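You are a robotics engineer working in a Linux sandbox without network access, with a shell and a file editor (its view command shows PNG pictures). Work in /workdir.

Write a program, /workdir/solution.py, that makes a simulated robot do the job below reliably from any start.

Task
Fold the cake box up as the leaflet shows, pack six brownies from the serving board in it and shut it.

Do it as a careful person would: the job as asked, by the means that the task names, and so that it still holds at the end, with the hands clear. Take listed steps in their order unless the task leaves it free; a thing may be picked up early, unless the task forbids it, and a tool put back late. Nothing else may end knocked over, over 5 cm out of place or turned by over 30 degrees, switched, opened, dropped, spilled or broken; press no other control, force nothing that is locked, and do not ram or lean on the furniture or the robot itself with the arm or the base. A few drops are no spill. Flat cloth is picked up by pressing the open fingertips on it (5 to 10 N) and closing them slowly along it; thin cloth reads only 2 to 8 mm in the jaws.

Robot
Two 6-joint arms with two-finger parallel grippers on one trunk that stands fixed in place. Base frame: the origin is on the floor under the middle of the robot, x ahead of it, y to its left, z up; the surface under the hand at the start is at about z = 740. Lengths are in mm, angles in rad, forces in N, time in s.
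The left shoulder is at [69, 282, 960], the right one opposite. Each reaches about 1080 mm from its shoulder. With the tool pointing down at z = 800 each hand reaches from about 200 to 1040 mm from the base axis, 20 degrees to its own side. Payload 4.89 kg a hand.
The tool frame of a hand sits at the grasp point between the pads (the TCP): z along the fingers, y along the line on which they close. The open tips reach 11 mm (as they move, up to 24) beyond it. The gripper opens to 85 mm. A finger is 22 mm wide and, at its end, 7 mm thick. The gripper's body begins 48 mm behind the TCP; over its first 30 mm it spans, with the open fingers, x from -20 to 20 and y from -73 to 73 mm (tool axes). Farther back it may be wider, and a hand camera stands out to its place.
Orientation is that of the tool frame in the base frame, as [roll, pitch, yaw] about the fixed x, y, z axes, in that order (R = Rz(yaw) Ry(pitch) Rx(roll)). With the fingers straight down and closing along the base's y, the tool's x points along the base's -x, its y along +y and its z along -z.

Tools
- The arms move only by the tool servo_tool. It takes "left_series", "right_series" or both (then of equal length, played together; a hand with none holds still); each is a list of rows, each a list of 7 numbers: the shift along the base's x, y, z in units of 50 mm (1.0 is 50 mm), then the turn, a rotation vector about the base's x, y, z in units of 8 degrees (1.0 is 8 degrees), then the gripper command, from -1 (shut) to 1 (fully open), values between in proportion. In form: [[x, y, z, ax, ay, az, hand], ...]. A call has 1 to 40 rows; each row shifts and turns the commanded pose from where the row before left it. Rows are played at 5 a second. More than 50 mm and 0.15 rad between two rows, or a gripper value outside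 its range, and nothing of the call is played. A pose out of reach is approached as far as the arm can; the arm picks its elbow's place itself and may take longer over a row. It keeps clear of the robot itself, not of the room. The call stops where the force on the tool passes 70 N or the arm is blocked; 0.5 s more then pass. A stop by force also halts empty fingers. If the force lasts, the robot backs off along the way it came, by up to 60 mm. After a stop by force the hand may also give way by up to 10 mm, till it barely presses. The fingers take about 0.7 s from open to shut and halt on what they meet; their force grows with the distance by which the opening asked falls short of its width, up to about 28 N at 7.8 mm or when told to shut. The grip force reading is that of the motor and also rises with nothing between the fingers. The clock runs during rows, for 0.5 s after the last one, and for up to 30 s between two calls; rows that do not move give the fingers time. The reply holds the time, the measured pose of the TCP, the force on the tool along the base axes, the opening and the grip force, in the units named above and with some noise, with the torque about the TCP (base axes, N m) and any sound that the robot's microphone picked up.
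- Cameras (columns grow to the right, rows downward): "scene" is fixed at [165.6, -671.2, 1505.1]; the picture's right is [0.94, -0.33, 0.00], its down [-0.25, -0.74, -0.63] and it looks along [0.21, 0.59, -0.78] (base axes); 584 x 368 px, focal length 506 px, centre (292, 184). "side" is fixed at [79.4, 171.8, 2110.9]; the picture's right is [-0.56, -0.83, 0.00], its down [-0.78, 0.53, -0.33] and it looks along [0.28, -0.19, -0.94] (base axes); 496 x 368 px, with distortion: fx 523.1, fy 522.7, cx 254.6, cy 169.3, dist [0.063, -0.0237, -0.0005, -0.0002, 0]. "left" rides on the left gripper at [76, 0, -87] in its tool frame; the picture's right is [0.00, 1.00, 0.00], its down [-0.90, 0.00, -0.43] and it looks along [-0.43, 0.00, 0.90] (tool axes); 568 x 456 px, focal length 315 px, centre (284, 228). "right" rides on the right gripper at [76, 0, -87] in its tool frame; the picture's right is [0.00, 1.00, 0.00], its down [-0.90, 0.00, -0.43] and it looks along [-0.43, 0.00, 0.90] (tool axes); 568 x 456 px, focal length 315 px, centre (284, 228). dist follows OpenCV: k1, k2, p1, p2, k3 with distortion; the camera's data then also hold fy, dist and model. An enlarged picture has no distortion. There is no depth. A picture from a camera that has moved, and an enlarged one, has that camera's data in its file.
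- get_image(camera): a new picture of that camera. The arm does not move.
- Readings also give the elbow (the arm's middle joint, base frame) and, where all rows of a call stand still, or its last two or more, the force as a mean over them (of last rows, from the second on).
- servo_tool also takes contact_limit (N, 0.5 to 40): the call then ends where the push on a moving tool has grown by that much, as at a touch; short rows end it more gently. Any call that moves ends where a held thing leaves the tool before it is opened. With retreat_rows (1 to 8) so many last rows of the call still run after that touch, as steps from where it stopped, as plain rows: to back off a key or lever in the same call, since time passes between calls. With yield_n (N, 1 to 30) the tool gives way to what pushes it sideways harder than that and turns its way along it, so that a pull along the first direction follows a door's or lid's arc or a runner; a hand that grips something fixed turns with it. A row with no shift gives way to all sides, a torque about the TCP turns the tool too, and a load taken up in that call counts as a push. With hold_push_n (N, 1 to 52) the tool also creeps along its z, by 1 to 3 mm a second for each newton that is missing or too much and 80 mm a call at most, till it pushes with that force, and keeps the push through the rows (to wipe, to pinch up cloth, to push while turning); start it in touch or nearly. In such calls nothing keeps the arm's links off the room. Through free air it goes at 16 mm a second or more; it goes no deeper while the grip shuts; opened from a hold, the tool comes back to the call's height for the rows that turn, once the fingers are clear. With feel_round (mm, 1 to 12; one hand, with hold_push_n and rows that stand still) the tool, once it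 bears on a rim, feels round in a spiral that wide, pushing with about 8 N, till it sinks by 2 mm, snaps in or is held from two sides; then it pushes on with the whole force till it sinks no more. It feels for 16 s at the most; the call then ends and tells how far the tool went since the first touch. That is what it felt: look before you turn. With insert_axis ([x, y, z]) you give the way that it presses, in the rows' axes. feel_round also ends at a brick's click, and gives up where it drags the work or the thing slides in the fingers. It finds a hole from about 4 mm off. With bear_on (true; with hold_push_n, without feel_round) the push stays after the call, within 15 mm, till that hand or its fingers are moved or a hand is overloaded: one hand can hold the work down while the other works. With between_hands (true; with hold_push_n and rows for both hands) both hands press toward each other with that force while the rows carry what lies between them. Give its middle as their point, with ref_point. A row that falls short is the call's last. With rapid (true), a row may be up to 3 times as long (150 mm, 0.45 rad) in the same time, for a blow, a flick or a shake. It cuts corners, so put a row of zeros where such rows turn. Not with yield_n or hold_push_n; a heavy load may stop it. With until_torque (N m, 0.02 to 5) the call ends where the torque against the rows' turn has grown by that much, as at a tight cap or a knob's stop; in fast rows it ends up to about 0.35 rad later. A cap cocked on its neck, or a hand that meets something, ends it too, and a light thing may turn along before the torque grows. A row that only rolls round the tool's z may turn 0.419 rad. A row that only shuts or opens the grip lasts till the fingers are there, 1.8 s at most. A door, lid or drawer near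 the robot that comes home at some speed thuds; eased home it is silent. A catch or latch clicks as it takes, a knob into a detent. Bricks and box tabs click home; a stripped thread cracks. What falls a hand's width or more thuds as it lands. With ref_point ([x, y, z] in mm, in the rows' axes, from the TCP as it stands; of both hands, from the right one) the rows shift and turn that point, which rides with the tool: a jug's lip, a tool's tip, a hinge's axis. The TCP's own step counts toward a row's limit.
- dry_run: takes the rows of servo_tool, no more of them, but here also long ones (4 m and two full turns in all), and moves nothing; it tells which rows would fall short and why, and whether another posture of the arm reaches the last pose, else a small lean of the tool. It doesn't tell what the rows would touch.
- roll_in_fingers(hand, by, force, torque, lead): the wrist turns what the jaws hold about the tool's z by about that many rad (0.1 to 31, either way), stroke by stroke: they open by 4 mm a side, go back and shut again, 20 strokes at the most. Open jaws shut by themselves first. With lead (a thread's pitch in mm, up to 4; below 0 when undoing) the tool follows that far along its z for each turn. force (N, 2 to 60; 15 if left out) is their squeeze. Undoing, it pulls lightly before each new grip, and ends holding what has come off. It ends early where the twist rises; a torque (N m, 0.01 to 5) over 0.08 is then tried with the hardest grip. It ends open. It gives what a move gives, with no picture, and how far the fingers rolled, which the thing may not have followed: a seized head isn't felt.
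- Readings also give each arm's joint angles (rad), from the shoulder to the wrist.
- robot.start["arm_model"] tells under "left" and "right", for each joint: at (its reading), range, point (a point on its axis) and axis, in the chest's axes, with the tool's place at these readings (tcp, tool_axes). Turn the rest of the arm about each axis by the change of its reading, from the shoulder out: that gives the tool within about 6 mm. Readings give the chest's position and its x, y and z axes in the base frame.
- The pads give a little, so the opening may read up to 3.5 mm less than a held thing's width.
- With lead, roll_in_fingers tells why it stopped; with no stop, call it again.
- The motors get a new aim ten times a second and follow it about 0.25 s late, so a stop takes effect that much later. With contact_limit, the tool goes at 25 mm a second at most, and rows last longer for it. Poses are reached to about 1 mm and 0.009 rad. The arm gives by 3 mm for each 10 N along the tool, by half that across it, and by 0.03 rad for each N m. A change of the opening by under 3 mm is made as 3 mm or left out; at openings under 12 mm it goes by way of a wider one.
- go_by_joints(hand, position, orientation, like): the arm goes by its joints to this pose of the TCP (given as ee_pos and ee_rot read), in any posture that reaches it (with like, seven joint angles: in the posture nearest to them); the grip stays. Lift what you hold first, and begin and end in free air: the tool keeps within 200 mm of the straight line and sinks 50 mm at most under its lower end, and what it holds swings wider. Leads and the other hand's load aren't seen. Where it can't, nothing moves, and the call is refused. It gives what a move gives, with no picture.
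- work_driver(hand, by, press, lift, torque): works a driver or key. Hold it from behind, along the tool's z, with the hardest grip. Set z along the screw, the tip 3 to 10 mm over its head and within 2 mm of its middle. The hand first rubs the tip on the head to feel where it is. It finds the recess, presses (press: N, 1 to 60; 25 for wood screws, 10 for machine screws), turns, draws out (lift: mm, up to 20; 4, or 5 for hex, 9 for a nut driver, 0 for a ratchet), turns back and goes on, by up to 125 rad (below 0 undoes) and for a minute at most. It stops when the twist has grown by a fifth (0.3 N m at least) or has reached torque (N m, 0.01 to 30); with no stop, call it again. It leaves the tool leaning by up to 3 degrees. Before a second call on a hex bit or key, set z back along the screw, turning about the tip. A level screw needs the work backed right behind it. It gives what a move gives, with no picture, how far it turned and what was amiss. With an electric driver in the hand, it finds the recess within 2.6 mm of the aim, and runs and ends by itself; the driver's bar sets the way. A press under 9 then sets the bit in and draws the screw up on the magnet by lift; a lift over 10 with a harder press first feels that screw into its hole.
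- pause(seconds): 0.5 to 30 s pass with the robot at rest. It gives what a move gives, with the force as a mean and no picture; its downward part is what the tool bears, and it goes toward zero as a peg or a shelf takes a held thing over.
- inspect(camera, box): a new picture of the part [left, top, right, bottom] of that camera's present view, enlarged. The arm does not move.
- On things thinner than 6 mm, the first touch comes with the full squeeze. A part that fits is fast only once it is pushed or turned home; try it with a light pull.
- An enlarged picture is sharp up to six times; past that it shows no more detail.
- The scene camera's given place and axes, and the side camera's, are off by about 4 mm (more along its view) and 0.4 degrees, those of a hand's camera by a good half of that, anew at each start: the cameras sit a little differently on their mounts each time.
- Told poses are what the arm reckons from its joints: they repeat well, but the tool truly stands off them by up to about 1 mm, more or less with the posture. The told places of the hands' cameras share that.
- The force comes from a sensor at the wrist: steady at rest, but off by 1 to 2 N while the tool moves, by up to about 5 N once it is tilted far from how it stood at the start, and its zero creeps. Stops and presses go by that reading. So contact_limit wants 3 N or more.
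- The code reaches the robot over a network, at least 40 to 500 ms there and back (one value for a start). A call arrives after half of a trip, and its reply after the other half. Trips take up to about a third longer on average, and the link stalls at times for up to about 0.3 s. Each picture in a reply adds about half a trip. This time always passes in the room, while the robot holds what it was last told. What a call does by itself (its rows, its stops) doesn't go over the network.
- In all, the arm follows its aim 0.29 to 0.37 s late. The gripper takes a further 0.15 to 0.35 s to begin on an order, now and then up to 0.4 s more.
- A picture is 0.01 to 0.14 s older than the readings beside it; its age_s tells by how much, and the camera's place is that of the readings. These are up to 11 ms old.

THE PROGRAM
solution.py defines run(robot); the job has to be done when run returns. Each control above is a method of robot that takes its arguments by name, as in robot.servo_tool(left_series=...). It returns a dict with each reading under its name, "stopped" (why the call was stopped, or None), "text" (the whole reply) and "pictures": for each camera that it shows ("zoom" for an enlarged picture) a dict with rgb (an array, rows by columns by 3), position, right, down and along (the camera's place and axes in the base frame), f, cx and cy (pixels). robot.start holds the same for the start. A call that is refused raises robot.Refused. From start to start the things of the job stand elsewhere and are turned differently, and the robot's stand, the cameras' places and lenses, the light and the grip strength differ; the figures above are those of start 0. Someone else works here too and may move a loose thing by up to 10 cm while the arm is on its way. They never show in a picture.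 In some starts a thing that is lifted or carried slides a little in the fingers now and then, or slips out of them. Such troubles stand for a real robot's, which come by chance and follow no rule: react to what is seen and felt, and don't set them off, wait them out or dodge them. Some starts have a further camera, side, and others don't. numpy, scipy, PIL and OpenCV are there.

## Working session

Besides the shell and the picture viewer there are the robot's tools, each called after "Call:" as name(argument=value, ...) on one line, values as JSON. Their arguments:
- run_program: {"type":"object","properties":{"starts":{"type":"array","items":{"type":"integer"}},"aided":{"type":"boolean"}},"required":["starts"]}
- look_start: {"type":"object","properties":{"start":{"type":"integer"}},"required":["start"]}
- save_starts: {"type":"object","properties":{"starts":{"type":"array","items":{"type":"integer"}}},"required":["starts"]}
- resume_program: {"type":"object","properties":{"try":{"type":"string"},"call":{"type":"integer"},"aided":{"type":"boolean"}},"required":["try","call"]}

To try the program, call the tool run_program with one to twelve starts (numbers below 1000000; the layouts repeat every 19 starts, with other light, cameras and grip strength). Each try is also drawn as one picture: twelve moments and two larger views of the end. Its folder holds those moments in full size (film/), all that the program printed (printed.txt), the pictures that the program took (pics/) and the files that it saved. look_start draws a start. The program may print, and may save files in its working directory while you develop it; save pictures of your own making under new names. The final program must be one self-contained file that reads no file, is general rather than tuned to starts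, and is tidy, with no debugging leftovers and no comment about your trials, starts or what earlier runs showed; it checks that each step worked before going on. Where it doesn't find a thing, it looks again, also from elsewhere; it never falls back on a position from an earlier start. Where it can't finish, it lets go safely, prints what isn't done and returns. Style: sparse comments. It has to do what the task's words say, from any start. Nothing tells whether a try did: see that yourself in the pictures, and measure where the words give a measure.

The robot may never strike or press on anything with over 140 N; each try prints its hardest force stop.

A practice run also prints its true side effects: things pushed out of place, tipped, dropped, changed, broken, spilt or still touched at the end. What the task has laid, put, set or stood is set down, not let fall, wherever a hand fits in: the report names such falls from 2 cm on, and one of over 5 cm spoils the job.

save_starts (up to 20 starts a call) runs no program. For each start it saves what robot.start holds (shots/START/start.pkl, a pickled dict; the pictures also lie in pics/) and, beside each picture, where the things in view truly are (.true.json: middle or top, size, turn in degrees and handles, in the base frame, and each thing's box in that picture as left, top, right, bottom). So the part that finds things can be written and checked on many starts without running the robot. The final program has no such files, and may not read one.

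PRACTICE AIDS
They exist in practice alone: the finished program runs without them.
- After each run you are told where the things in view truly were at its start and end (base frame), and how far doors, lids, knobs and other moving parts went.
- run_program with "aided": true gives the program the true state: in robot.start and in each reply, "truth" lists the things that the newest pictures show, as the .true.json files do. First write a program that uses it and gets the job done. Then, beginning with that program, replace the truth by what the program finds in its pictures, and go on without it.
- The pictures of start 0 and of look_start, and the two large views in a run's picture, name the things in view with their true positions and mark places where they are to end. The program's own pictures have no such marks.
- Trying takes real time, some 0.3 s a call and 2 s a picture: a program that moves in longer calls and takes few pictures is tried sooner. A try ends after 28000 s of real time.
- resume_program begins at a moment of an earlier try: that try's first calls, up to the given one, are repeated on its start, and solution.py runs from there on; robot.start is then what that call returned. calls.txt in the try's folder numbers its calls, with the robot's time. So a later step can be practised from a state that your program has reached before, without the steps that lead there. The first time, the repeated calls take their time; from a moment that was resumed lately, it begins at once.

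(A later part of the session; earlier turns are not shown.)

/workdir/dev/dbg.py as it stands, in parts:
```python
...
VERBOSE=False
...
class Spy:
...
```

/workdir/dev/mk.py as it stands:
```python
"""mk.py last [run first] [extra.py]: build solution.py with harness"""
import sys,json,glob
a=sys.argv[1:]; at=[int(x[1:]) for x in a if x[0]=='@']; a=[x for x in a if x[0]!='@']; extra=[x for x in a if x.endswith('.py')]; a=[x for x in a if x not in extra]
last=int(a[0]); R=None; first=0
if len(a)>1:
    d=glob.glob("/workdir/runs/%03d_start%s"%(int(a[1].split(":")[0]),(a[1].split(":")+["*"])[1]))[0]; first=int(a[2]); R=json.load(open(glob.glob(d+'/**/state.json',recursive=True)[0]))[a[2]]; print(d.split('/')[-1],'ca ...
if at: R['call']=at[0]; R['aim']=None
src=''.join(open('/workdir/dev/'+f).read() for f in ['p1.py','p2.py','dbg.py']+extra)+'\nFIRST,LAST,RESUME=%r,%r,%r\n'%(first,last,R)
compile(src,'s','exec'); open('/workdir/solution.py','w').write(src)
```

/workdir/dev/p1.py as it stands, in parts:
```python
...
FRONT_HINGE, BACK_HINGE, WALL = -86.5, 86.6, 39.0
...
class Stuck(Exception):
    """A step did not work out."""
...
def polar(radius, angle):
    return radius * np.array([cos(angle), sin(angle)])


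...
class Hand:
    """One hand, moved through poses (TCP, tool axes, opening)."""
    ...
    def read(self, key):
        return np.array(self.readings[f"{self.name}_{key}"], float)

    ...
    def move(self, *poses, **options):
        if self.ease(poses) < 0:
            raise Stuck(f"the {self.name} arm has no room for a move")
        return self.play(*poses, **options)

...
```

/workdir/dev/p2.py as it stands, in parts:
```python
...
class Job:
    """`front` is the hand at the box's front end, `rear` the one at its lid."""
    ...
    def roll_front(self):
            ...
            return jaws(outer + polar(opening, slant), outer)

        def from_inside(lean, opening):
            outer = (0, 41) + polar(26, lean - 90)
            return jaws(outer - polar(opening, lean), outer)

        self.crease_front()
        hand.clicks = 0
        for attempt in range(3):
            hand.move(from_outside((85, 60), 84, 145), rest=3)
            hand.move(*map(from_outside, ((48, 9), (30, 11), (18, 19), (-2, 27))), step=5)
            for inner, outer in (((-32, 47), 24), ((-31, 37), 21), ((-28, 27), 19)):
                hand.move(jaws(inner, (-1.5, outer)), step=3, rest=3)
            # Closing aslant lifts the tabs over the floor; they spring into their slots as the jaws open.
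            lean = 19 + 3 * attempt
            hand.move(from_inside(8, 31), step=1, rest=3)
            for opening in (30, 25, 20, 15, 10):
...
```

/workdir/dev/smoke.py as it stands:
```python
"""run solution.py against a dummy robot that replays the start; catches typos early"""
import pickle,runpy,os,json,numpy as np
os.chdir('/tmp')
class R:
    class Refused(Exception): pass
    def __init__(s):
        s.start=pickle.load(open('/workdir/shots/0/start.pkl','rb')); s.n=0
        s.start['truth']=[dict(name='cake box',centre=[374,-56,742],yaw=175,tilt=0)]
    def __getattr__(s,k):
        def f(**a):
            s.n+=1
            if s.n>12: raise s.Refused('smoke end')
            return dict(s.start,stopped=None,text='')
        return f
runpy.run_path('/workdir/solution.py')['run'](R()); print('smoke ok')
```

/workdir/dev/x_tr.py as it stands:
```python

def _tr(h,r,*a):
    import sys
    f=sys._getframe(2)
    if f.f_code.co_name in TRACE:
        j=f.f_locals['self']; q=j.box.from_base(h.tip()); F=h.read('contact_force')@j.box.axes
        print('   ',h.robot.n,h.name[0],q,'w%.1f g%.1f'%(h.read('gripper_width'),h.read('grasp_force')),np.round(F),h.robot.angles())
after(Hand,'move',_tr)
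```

```bash
cd /workdir/dev; cat > x_exp.py <<'E'
TRACE=['roll_front','cf']; VERBOSE=True
def cf(self):
    hand, pinch = self.front, self.at_front
    def jaws(inner, outer):
        return self.box.jaws(*((FRONT_HINGE - u, z) for u, z in (inner, outer)))
    def from_outside(outer, opening=84, slant=130):
        return jaws(outer + polar(opening, slant), outer)
    hand.move(from_outside((85, 60), 84, 145), rest=3)
    hand.move(*map(from_outside, ((48, 9), (30, 11), (18, 19), (-2, 27))), step=5)
    for inner, outer in (((-25,63),(-1.5,32)),((-26,50),(-1.5,27)),((-25,38),(-1.5,23)),((-21,29),(-1,22)),((-15,24),(0,22)),((-10,22),(1,22)),((-5,22),(-1,22)),((-5,17),(-1,17)),((-5,12),(-1,12))):
        hand.move(jaws(inner,outer), step=2, rest=3)
    hand.move(jaws((-20,20),(1.5,20)), step=2, rest=3)
    raise Stuck('end')
Job.crease_front=cf
def _tr2(s): return ' '.join(w for w in _a(s).split() if w.split('=')[0] in('fw','inw','wtop','Lfe'))
_a=Spy.angles; Spy.angles=_tr2
E
python mk.py 3 68:25 3 @124 x_tr.py x_exp.py; python smoke.py | tail -1
```

```text
068_start25 call 112
smoke ok
```

Call:
resume_program(try="068_start25", call=124, aided=true)

```text
start 25: the program ran to its end; ended at 379 s after 13 calls; force stops 0; side effects: brownie box is still touched; brownie box front is still touched; brownie box inner is still touched; picture: runs/072_start25/film.png
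truly, at the start (base frame, mm): cake box middle [414.0, 48.0, 741.0], turned 153.0 degrees; brownie middle [651.0, 30.0, 759.0], turned -86.0 degrees; cake box inside top [413.0, 46.0, 743.0], turned 153.0 degrees; brownie middle [644.0, 102.0, 759.0], turned -91.0 degrees; brownie middle [649.0, -42.0, 759.0], turned -82.0 degrees; brownie middle [636.0, 173.0, 759.0], turned -84.0 degrees; brownie middle [656.0, -114.0, 759.0], turned -89.0 degrees; brownie middle [664.0, -186.0, 759.0], turned -85.0 degrees; cake box left front ear middle [552.0, 99.0, 741.0], turned to -0.0 degrees (shut 90.0, open 0.0); cake box inner wall middle [482.0, 183.0, 741.0], turned to 0.0 degrees (shut 90.0, open 0.0); snowman head middle [653.0, 413.0, 767.0], turned -90.0 degrees; cake box wall top middle [472.0, 163.0, 741.0], turned to 0.0 degrees (shut 90.0, open 0.0); cake box front wall middle [462.0, 143.0, 741.0], turned to -0.0 degrees (shut 90.0, open 0.0); fence panel middle [705.0, 438.0, 766.0], turned -90.0 degrees; fir tree middle [749.0, 438.0, 790.0], turned -90.0 degrees; serving board middle [652.0, -6.0, 744.0], turned -87.0 degrees
truly, at the end (base frame, mm): cake box middle [457.0, -9.0, 741.0], turned -175.0 degrees; brownie middle [651.0, 30.0, 759.0], turned -86.0 degrees; cake box inside top [457.0, -11.0, 743.0], turned -175.0 degrees; brownie middle [644.0, 102.0, 759.0], turned -91.0 degrees; brownie middle [649.0, -42.0, 759.0], turned -82.0 degrees; brownie middle [636.0, 173.0, 759.0], turned -84.0 degrees; brownie middle [656.0, -114.0, 759.0], turned -89.0 degrees; brownie middle [664.0, -186.0, 759.0], turned -85.0 degrees; cake box wall top middle [450.0, 76.0, 783.0], turned to 39.8 degrees (shut 90.0, open 0.0); cake box inner wall middle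 [451.0, 64.0, 769.0], turned to 111.3 degrees (shut 90.0, open 0.0); cake box front wall middle [450.0, 78.0, 761.0], turned to 89.0 degrees (shut 90.0, open 0.0); cake box back wall middle [466.0, -115.0, 741.0], turned to 0.5 degrees (shut 90.0, open 0.0); cake box right front ear middle [392.0, 69.0, 762.0], turned to 89.4 degrees (shut 90.0, open 0.0); cake box left front ear middle [509.0, 79.0, 762.0], turned to 89.4 degrees (shut 90.0, open 0.0); cake box right back ear middle [404.0, -99.0, 762.0], turned to 83.3 degrees (shut 90.0, open 0.0); cake box left back ear middle [525.0, -91.0, 762.0], turned to 81.1 degrees (shut 90.0, open 0.0)
truly, parts that move: cake box left front ear turns from 90 (shut) to 0 (open) degrees: -0 at the start, -0 to 95.5 on the way, 89.4 at the end; cake box inner wall turns from 90 (shut) to 0 (open) degrees: 0 at the start, 0 to 125.7 on the way, 111.3 at the end; cake box wall top turns from 90 (shut) to 0 (open) degrees: 0 at the start, 0 to 59.1 on the way, 39.8 at the end; cake box front wall turns from 90 (shut) to 0 (open) degrees: -0 at the start, -0 to 91.1 on the way, 89 at the end; cake box back wall turns from 90 (shut) to 0 (open) degrees: 0.5 at the start, 0.5 to 0.5 on the way, 0.5 at the end; cake box right back ear turns from 90 (shut) to 0 (open) degrees: 83.4 at the start, 83.3 to 83.4 on the way, 83.3 at the end; cake box left back ear turns from 90 (shut) to 0 (open) degrees: 81.1 at the start, 81.1 to 81.1 on the way, 81.1 at the end; cake box right front ear turns from 90 (shut) to 0 (open) degrees: 81.8 at the start, 81.8 to 94.9 on the way, 89.4 at the end
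    126 l [   0.7 -136.9   84.1] w84.0 g0.0 [ 0.  1. -0.] fw=30 inw=58 wtop=7
    127 l [  0.4 -58.   58.4] w85.2 g2.4 [ 0. -4. -3.] fw=90 inw=58 Lfe=90 wtop=7
    128 l [  0.9 -73.7  47.1] w39.6 g2.6 [ 0. -3. -2.] fw=91 inw=58 Lfe=95 wtop=7
    129 l [  0.9 -74.   40.5] w33.2 g1.1 [-1. -4.  4.] fw=91 inw=72 Lfe=96 wtop=8
  STOP 130 stopped in row 6 (left hand): the held thing left the tool; the commanded pose is now the measured one
    130 l [  0.6 -73.9  33.2] w28.4 g2.2 [-0. -3. -0.] fw=91 inw=96 Lfe=94 wtop=11
    131 l [  0.5 -75.7  28. ] w22.4 g3.5 [ 2. -4.  7.] fw=91 inw=117 Lfe=91 wtop=14
    132 l [  0.4 -77.1  26.7] w20.0 g13.6 [2. 1. 8.] fw=90 inw=120 Lfe=90 wtop=20
    133 l [  0.2 -78.6  25.5] w17.2 g19.4 [3. 8. 9.] fw=90 inw=124 Lfe=90 wtop=25
    134 l [  0.1 -79.   24.9] w16.4 g17.1 [ 2. 10.  6.] fw=90 inw=126 Lfe=90 wtop=27
    135 l [  0.  -81.1  21.3] w12.0 g24.7 [ 3.  2. 12.] fw=91 inw=124 Lfe=90 wtop=45
    136 l [ -0.3 -82.7  18.5] w9.2 g14.3 [ 4. -5. 19.] fw=91 inw=120 Lfe=90 wtop=59
    137 l [ -0.1 -77.2  19. ] w21.6 g2.0 [-1. -1.  0.] fw=89 inw=111 Lfe=89 wtop=40
FAIL Stuck('end') call 137 fw=89 inw=111 Lfe=89 wtop=40 [('roll_front', 819), ('cf', 1142)]
```

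```bash
cd /workdir/dev; python - <<'E'
s=open('x_exp.py').read()
i=s.index("    for inner, outer"); j=s.index("Job.crease_front")
s=s[:i]+'''    hand.move(*(jaws(inner,(-1.5,outer)) for inner,outer in (((-25,63),32),((-26,50),27),((-25,38),23),((-21,29),23),((-15,25),24))), step=3, rest=2)
    hand.move(pinch(-3.5,25), step=2, rest=4)
    for z in (20,15,10,5,0):
        hand.move(pinch(-3.5,z), step=1, rest=1)
    hand.move(pinch(-3.5,10,0,24), step=2, rest=3)
    hand.move(pinch(-3.5,70,0,40), step=10)
    hand.move(pinch(25,100,0,64), step=15)
'''+s[j:]+'''
_rf=Job.roll_front
_mv=Hand.move
'''
open('x_exp.py','w').write(s)
E
sed -i 's/for attempt in range(3):/for attempt in range(ATTEMPTS):/' p2.py; echo "ATTEMPTS=1" >> x_exp.py
python mk.py 3 68:25 3 @124 x_tr.py x_exp.py; sed -i 's/range(ATTEMPTS)/range(3)/' p2.py; python smoke.py | tail -1
```

```text
068_start25 call 112
smoke ok
```

Call:
resume_program(try="068_start25", call=124, aided=true)

```text
start 25: the program ran to its end; ended at 427 s after 29 calls; force stops 0; side effects: brownie box is still touched; picture: runs/073_start25/film.png
truly, at the start (base frame, mm): cake box middle [414.0, 48.0, 741.0], turned 153.0 degrees; brownie middle [651.0, 30.0, 759.0], turned -86.0 degrees; cake box inside top [413.0, 46.0, 743.0], turned 153.0 degrees; brownie middle [644.0, 102.0, 759.0], turned -91.0 degrees; brownie middle [649.0, -42.0, 759.0], turned -82.0 degrees; brownie middle [636.0, 173.0, 759.0], turned -84.0 degrees; brownie middle [656.0, -114.0, 759.0], turned -89.0 degrees; brownie middle [664.0, -186.0, 759.0], turned -85.0 degrees; cake box left front ear middle [552.0, 99.0, 741.0], turned to -0.0 degrees (shut 90.0, open 0.0); cake box inner wall middle [482.0, 183.0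, 741.0], turned to 0.0 degrees (shut 90.0, open 0.0); snowman head middle [653.0, 413.0, 767.0], turned -90.0 degrees; cake box wall top middle [472.0, 163.0, 741.0], turned to 0.0 degrees (shut 90.0, open 0.0); cake box front wall middle [462.0, 143.0, 741.0], turned to -0.0 degrees (shut 90.0, open 0.0); fence panel middle [705.0, 438.0, 766.0], turned -90.0 degrees; fir tree middle [749.0, 438.0, 790.0], turned -90.0 degrees; serving board middle [652.0, -6.0, 744.0], turned -87.0 degrees
truly, at the end (base frame, mm): cake box middle [457.0, -8.0, 741.0], turned -175.0 degrees; brownie middle [651.0, 30.0, 759.0], turned -86.0 degrees; cake box inside top [457.0, -10.0, 743.0], turned -175.0 degrees; brownie middle [644.0, 102.0, 759.0], turned -91.0 degrees; brownie middle [649.0, -42.0, 759.0], turned -82.0 degrees; brownie middle [636.0, 173.0, 759.0], turned -84.0 degrees; brownie middle [656.0, -114.0, 759.0], turned -89.0 degrees; brownie middle [664.0, -186.0, 759.0], turned -85.0 degrees; cake box back wall middle [466.0, -114.0, 742.0], turned to 0.8 degrees (shut 90.0, open 0.0); cake box right back ear middle [403.0, -99.0, 762.0], turned to 83.3 degrees (shut 90.0, open 0.0); cake box left back ear middle [525.0, -90.0, 762.0], turned to 81.0 degrees (shut 90.0, open 0.0); cake box inner wall middle [449.0, 85.0, 787.0], turned to 72.0 degrees (shut 90.0, open 0.0); cake box wall top middle [448.0, 102.0, 776.0], turned to 32.3 degrees (shut 90.0, open 0.0); cake box front wall middle [449.0, 90.0, 757.0], turned to 52.1 degrees (shut 90.0, open 0.0); cake box right side middle [374.0, -15.0, 761.0], turned to 85.5 degrees (shut 90.0, open 0.0); cake box left side middle [539.0, -2.0, 761.0], turned to 86.9 degrees (shut 90.0, open 0.0)
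truly, parts that move: cake box left front ear turns from 90 (shut) to 0 (open) degrees: -0 at the start, -0 to 92.4 on the way, 87 at the end; cake box inner wall turns from 90 (shut) to 0 (open) degrees: 0 at the start, 0 to 126.5 on the way, 72 at the end; cake box wall top turns from 90 (shut) to 0 (open) degrees: 0 at the start, 0 to 60.6 on the way, 32.3 at the end; cake box front wall turns from 90 (shut) to 0 (open) degrees: -0 at the start, -0 to 90.8 on the way, 52.1 at the end; cake box back wall turns from 90 (shut) to 0 (open) degrees: 0.5 at the start, 0.4 to 2.2 on the way, 0.8 at the end; cake box right back ear turns from 90 (shut) to 0 (open) degrees: 83.4 at the start, 83.3 to 83.4 on the way, 83.3 at the end; cake box left back ear turns from 90 (shut) to 0 (open) degrees: 81.1 at the start, 81 to 81.1 on the way, 81 at the end; cake box right front ear turns from 90 (shut) to 0 (open) degrees: 81.8 at the start, 81.8 to 92.2 on the way, 87 at the end
0 g0.0 [ 0.  1. -1.] fw=30 inw=58 wtop=7
    127 l [  0.3 -58.   58. ] w85.2 g3.2 [-1. -4. -2.] fw=90 inw=58 Lfe=90 wtop=7
    128 l [  0.  -77.7  28. ] w17.6 g14.1 [-1. -6.  9.] fw=91 inw=124 Lfe=90 wtop=20
    129 l [  0.1 -79.   27.3] w15.6 g24.4 [-2.  7.  2.] fw=90 inw=126 Lfe=90 wtop=24
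    130 l [  0.1 -79.5  26.7] w14.8 g24.5 [ 3.  2. 15.] fw=91 inw=126 Lfe=90 wtop=28
    131 l [ -0.  -80.8  24.4] w12.4 g20.5 [ 6. -2. 22.] fw=91 inw=124 Lfe=90 wtop=41
    132 l [ -0.9 -82.6  17.9] w9.2 g22.4 [ 2. -6. 20.] fw=91 inw=121 Lfe=90 wtop=58
    133 l [ -0.9 -82.2  16.7] w9.2 g22.0 [ 3. -7. 30.] fw=91 inw=119 Lfe=90 wtop=60
    134 l [ -1.2 -82.4  12. ] w9.2 g21.9 [ 3. -7. 30.] fw=91 inw=119 Lfe=90 wtop=61
    135 l [ -0.1 -81.1  10.1] w24.4 g1.2 [2. 2. 1.] fw=89 inw=114 Lfe=89 wtop=49
    136 l [  0.3 -82.2  70. ] w40.4 g0.1 [-0. -0.  0.] fw=52 inw=72 Lfe=84 wtop=32
    137 l [   0.2 -110.5  100.3] w64.0 g0.1 [ 0.  0. -0.] fw=52 inw=72 wtop=32
    138 l [  -0.1 -135.9   83.7] w84.0 g0.2 [-0.  1.  0.] fw=52 inw=72 wtop=32
    139 l [  0.2 -57.9  57.6] w85.2 g2.7 [-1. -6. -3.] fw=91 inw=72 Lfe=90 wtop=32
    140 l [ -0.1 -70.2  36.6] w39.2 g1.7 [-1. -4.  2.] fw=91 inw=72 Lfe=92 wtop=32
    141 l [  0.  -71.2  30.1] w33.5 g3.1 [ 2. -7.  4.] fw=91 inw=76 Lfe=91 wtop=33
  STOP 142 stopped in row 5 (left hand): the held thing left the tool; the commanded pose is now the measured one
    142 l [  0.  -73.4  24.9] w27.6 g3.0 [-1. -3. -1.] fw=90 inw=91 Lfe=91 wtop=39
    143 l [ -1.  -74.7  13.2] w31.2 g2.1 [-1. -2.  2.] fw=90 inw=103 Lfe=91 wtop=41
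    144 l [ -1.  -80.7  11.3] w31.6 g3.2 [ 1. -0.  0.] fw=89 inw=110 Lfe=89 wtop=44
    145 l [ -1.1 -81.4  11. ] w30.4 g14.1 [-0.  4. -0.] fw=89 inw=116 Lfe=89 wtop=38
    146 l [ -0.2 -83.6   9.8] w26.4 g20.0 [-0.  5. -6.] fw=90 inw=125 Lfe=90 wtop=36
    147 l [ -0.2 -87.4  11.9] w20.4 g18.3 [ 3.  1. -3.] fw=91 inw=123 Lfe=90 wtop=54
    148 l [ -0.8 -87.5  13.7] w17.2 g21.2 [ 1.  6. -7.] fw=91 inw=121 Lfe=90 wtop=58
    149 l [ -0.3 -82.2  19.6] w30.8 g1.7 [ 1.  3. -1.] fw=87 inw=105 Lfe=89 wtop=45
    150 l [ -0.2 -82.9  70.4] w30.4 g0.1 [ 1.  0. -0.] fw=52 inw=72 Lfe=84 wtop=32
    151 l [  0.3 -81.3  70.6] w0.0 g19.0 [ 1. -0.  0.] fw=52 inw=72 Lfe=84 wtop=32
    152 l [ -0.6 -79.4  41.4] w0.0 g15.0 [1. 1. 2.] fw=53 inw=91 Lfe=87 wtop=34
    153 l [  0.7 -83.   89. ] w0.0 g18.5 [1. 0. 0.] fw=52 inw=72 wtop=32
FAIL Stuck('the tabs did not click into their slots') call 153 fw=52 inw=72 wtop=32 [('roll_front', 839)]
```

```bash
cd /workdir/dev; python - <<'E'
s=open('x_exp.py').read()
i=s.index("    hand.move(from_outside((85, 60)"); j=s.index("Job.crease_front")
s=s[:i]+'''    way=lambda *P:[pinch(u,z,-22) for u,z in P]
    hand.move(*way((60,80),(52,22)))
    hand.move(*way((22,30),(7,36),(5,43)), step=3, rest=1)
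    for p in ((-2,48),(-4,45),(-5,41),(-6,37),(-6.5,33),(-6.5,29)):
        hand.move(*way(p), step=1.5, rest=2)
    hand.move(*way((-3,50),(30,80)), step=6)
    hand.move(pinch(25,100,0,64), step=15)
'''+s[j:]
open('x_exp.py','w').write(s)
E
sed -i 's/for attempt in range(3):/for attempt in range(ATTEMPTS):/' p2.py
python mk.py 3 68:25 3 @137 x_tr.py x_exp.py; sed -i 's/range(ATTEMPTS)/range(3)/' p2.py; python smoke.py | tail -1
```

```text
068_start25 call 112
smoke ok
```

Call:
resume_program(try="073_start25", call=137, aided=true)

```text
start 25: the program ran to its end; ended at 448 s after 27 calls; force stops 0; side effects: brownie box is still touched; picture: runs/074_start25/film.png
truly, at the start (base frame, mm): cake box middle [414.0, 48.0, 741.0], turned 153.0 degrees; brownie middle [651.0, 30.0, 759.0], turned -86.0 degrees; cake box inside top [413.0, 46.0, 743.0], turned 153.0 degrees; brownie middle [644.0, 102.0, 759.0], turned -91.0 degrees; brownie middle [649.0, -42.0, 759.0], turned -82.0 degrees; brownie middle [636.0, 173.0, 759.0], turned -84.0 degrees; brownie middle [656.0, -114.0, 759.0], turned -89.0 degrees; brownie middle [664.0, -186.0, 759.0], turned -85.0 degrees; cake box left front ear middle [552.0, 99.0, 741.0], turned to -0.0 degrees (shut 90.0, open 0.0); cake box inner wall middle [482.0, 183.0, 741.0], turned to 0.0 degrees (shut 90.0, open 0.0); snowman head middle [653.0, 413.0, 767.0], turned -90.0 degrees; cake box wall top middle [472.0, 163.0, 741.0], turned to 0.0 degrees (shut 90.0, open 0.0); cake box front wall middle [462.0, 143.0, 741.0], turned to -0.0 degrees (shut 90.0, open 0.0); fence panel middle [705.0, 438.0, 766.0], turned -90.0 degrees; fir tree middle [749.0, 438.0, 790.0], turned -90.0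 degrees; serving board middle [652.0, -6.0, 744.0], turned -87.0 degrees
truly, at the end (base frame, mm): cake box middle [457.0, -9.0, 741.0], turned -175.0 degrees; brownie middle [651.0, 30.0, 759.0], turned -86.0 degrees; cake box inside top [457.0, -10.0, 743.0], turned -175.0 degrees; brownie middle [644.0, 102.0, 759.0], turned -91.0 degrees; brownie middle [649.0, -42.0, 759.0], turned -82.0 degrees; brownie middle [636.0, 173.0, 759.0], turned -84.0 degrees; brownie middle [656.0, -114.0, 759.0], turned -89.0 degrees; brownie middle [664.0, -186.0, 759.0], turned -85.0 degrees; cake box back wall middle [466.0, -115.0, 742.0], turned to 0.7 degrees (shut 90.0, open 0.0); cake box right back ear middle [403.0, -99.0, 762.0], turned to 83.3 degrees (shut 90.0, open 0.0); cake box left back ear middle [525.0, -90.0, 762.0], turned to 81.0 degrees (shut 90.0, open 0.0); cake box inner wall middle [450.0, 84.0, 786.0], turned to 72.0 degrees (shut 90.0, open 0.0); cake box wall top middle [448.0, 102.0, 776.0], turned to 34.3 degrees (shut 90.0, open 0.0); cake box front wall middle [449.0, 90.0, 757.0], turned to 51.9 degrees (shut 90.0, open 0.0); cake box right side middle [374.0, -15.0, 761.0], turned to 85.5 degrees (shut 90.0, open 0.0); cake box left side middle [540.0, -2.0, 761.0], turned to 86.8 degrees (shut 90.0, open 0.0)
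truly, parts that move: cake box left front ear turns from 90 (shut) to 0 (open) degrees: -0 at the start, -0 to 96.4 on the way, 86.9 at the end; cake box inner wall turns from 90 (shut) to 0 (open) degrees: 0 at the start, 0 to 126.5 on the way, 72 at the end; cake box wall top turns from 90 (shut) to 0 (open) degrees: 0 at the start, 0 to 64.1 on the way, 34.3 at the end; cake box front wall turns from 90 (shut) to 0 (open) degrees: -0 at the start, -0 to 91 on the way, 51.9 at the end; cake box back wall turns from 90 (shut) to 0 (open) degrees: 0.5 at the start, 0.5 to 2 on the way, 0.7 at the end; cake box right back ear turns from 90 (shut) to 0 (open) degrees: 83.4 at the start, 83.3 to 83.4 on the way, 83.3 at the end; cake box left back ear turns from 90 (shut) to 0 (open) degrees: 81.1 at the start, 81 to 81.1 on the way, 81 at the end; cake box right front ear turns from 90 (shut) to 0 (open) degrees: 81.8 at the start, 81.8 to 95.8 on the way, 86.9 at the end
    139 l [  -0.4 -138.7   22.8] w0.0 g20.1 [0. 0. 0.] fw=52 inw=72 Lfe=84 wtop=32
    140 l [ -0.2 -91.6  42.7] w0.0 g20.2 [-0. -2.  0.] fw=87 inw=72 Lfe=89 wtop=32
    141 l [ -0.1 -84.2  48. ] w0.0 g20.0 [ 1. -1.  0.] fw=85 inw=72 Lfe=89 wtop=32
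    142 l [ -0.5 -82.7  46.4] w0.0 g20.3 [ 0. -1.  4.] fw=90 inw=72 Lfe=90 wtop=33
    143 l [ -0.9 -82.   45.1] w0.0 g15.0 [ 0. -4. 12.] fw=91 inw=72 Lfe=91 wtop=41
    144 l [ -0.7 -81.3  44.7] w0.0 g15.2 [ 2. -4. 20.] fw=91 inw=72 Lfe=91 wtop=49
    145 l [ -0.8 -80.4  43.8] w0.0 g15.4 [ 4. -6. 28.] fw=91 inw=68 Lfe=96 wtop=59
    146 l [ -0.9 -80.1  43.4] w0.0 g14.9 [ 6. -6. 38.] fw=91 inw=62 Lfe=96 wtop=64
    147 l [  -0.1 -116.3   80.4] w0.0 g20.1 [ 0.  1. -1.] fw=52 inw=62 wtop=34
    148 l [   0.4 -111.1   99.9] w63.6 g0.0 [-0. -1.  1.] fw=52 inw=62 wtop=34
    149 l [  -0.7 -136.9   84. ] w84.4 g0.1 [1. 1. 0.] fw=52 inw=62 wtop=34
    150 l [ -0.2 -58.1  58.2] w85.2 g2.2 [-1. -4. -2.] fw=90 inw=62 Lfe=90 wtop=34
    151 l [ -0.6 -70.4  36.4] w38.8 g1.2 [-1. -4.  3.] fw=91 inw=62 Lfe=92 wtop=34
    152 l [ -0.4 -71.6  30.2] w33.2 g2.6 [ 2. -5.  3.] fw=91 inw=74 Lfe=93 wtop=35
    153 l [ -0.4 -73.7  24.9] w26.8 g3.7 [ 0. -7.  5.] fw=91 inw=89 Lfe=94 wtop=42
    154 l [  0.5 -73.8  13.4] w32.5 g2.5 [-0. -3.  2.] fw=91 inw=100 Lfe=92 wtop=42
    155 l [  0.4 -79.5  11.3] w31.6 g4.6 [-1. -1.  1.] fw=90 inw=109 Lfe=92 wtop=43
    156 l [  0.6 -80.9  11. ] w30.4 g14.0 [-0.  4. -0.] fw=89 inw=116 Lfe=89 wtop=39
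    157 l [  1.1 -82.9   9.8] w27.6 g22.0 [-1.  4. -2.] fw=90 inw=125 Lfe=90 wtop=34
    158 l [  1.  -86.2  11. ] w22.4 g18.6 [-0.  2. -1.] fw=91 inw=124 Lfe=90 wtop=48
    159 l [  0.8 -87.   13.6] w17.2 g24.4 [2. 4. 1.] fw=91 inw=121 Lfe=90 wtop=58
    160 l [  1.1 -81.4  20.3] w31.6 g0.7 [1. 1. 0.] fw=87 inw=101 Lfe=89 wtop=47
    161 l [  1.8 -81.5  70.6] w31.2 g0.0 [ 1. -0. -0.] fw=52 inw=72 Lfe=84 wtop=34
    162 l [  0.9 -80.3  70.4] w0.0 g19.0 [ 2. -0. -0.] fw=52 inw=72 Lfe=84 wtop=34
    163 l [  0.7 -78.7  41. ] w0.0 g17.1 [1. 1. 2.] fw=53 inw=89 Lfe=87 wtop=37
    164 l [  0.8 -83.4  89.1] w0.0 g18.0 [ 1.  0. -1.] fw=52 inw=72 wtop=34
FAIL Stuck('the tabs did not click into their slots') call 164 fw=52 inw=72 wtop=34 [('roll_front', 839)]
```

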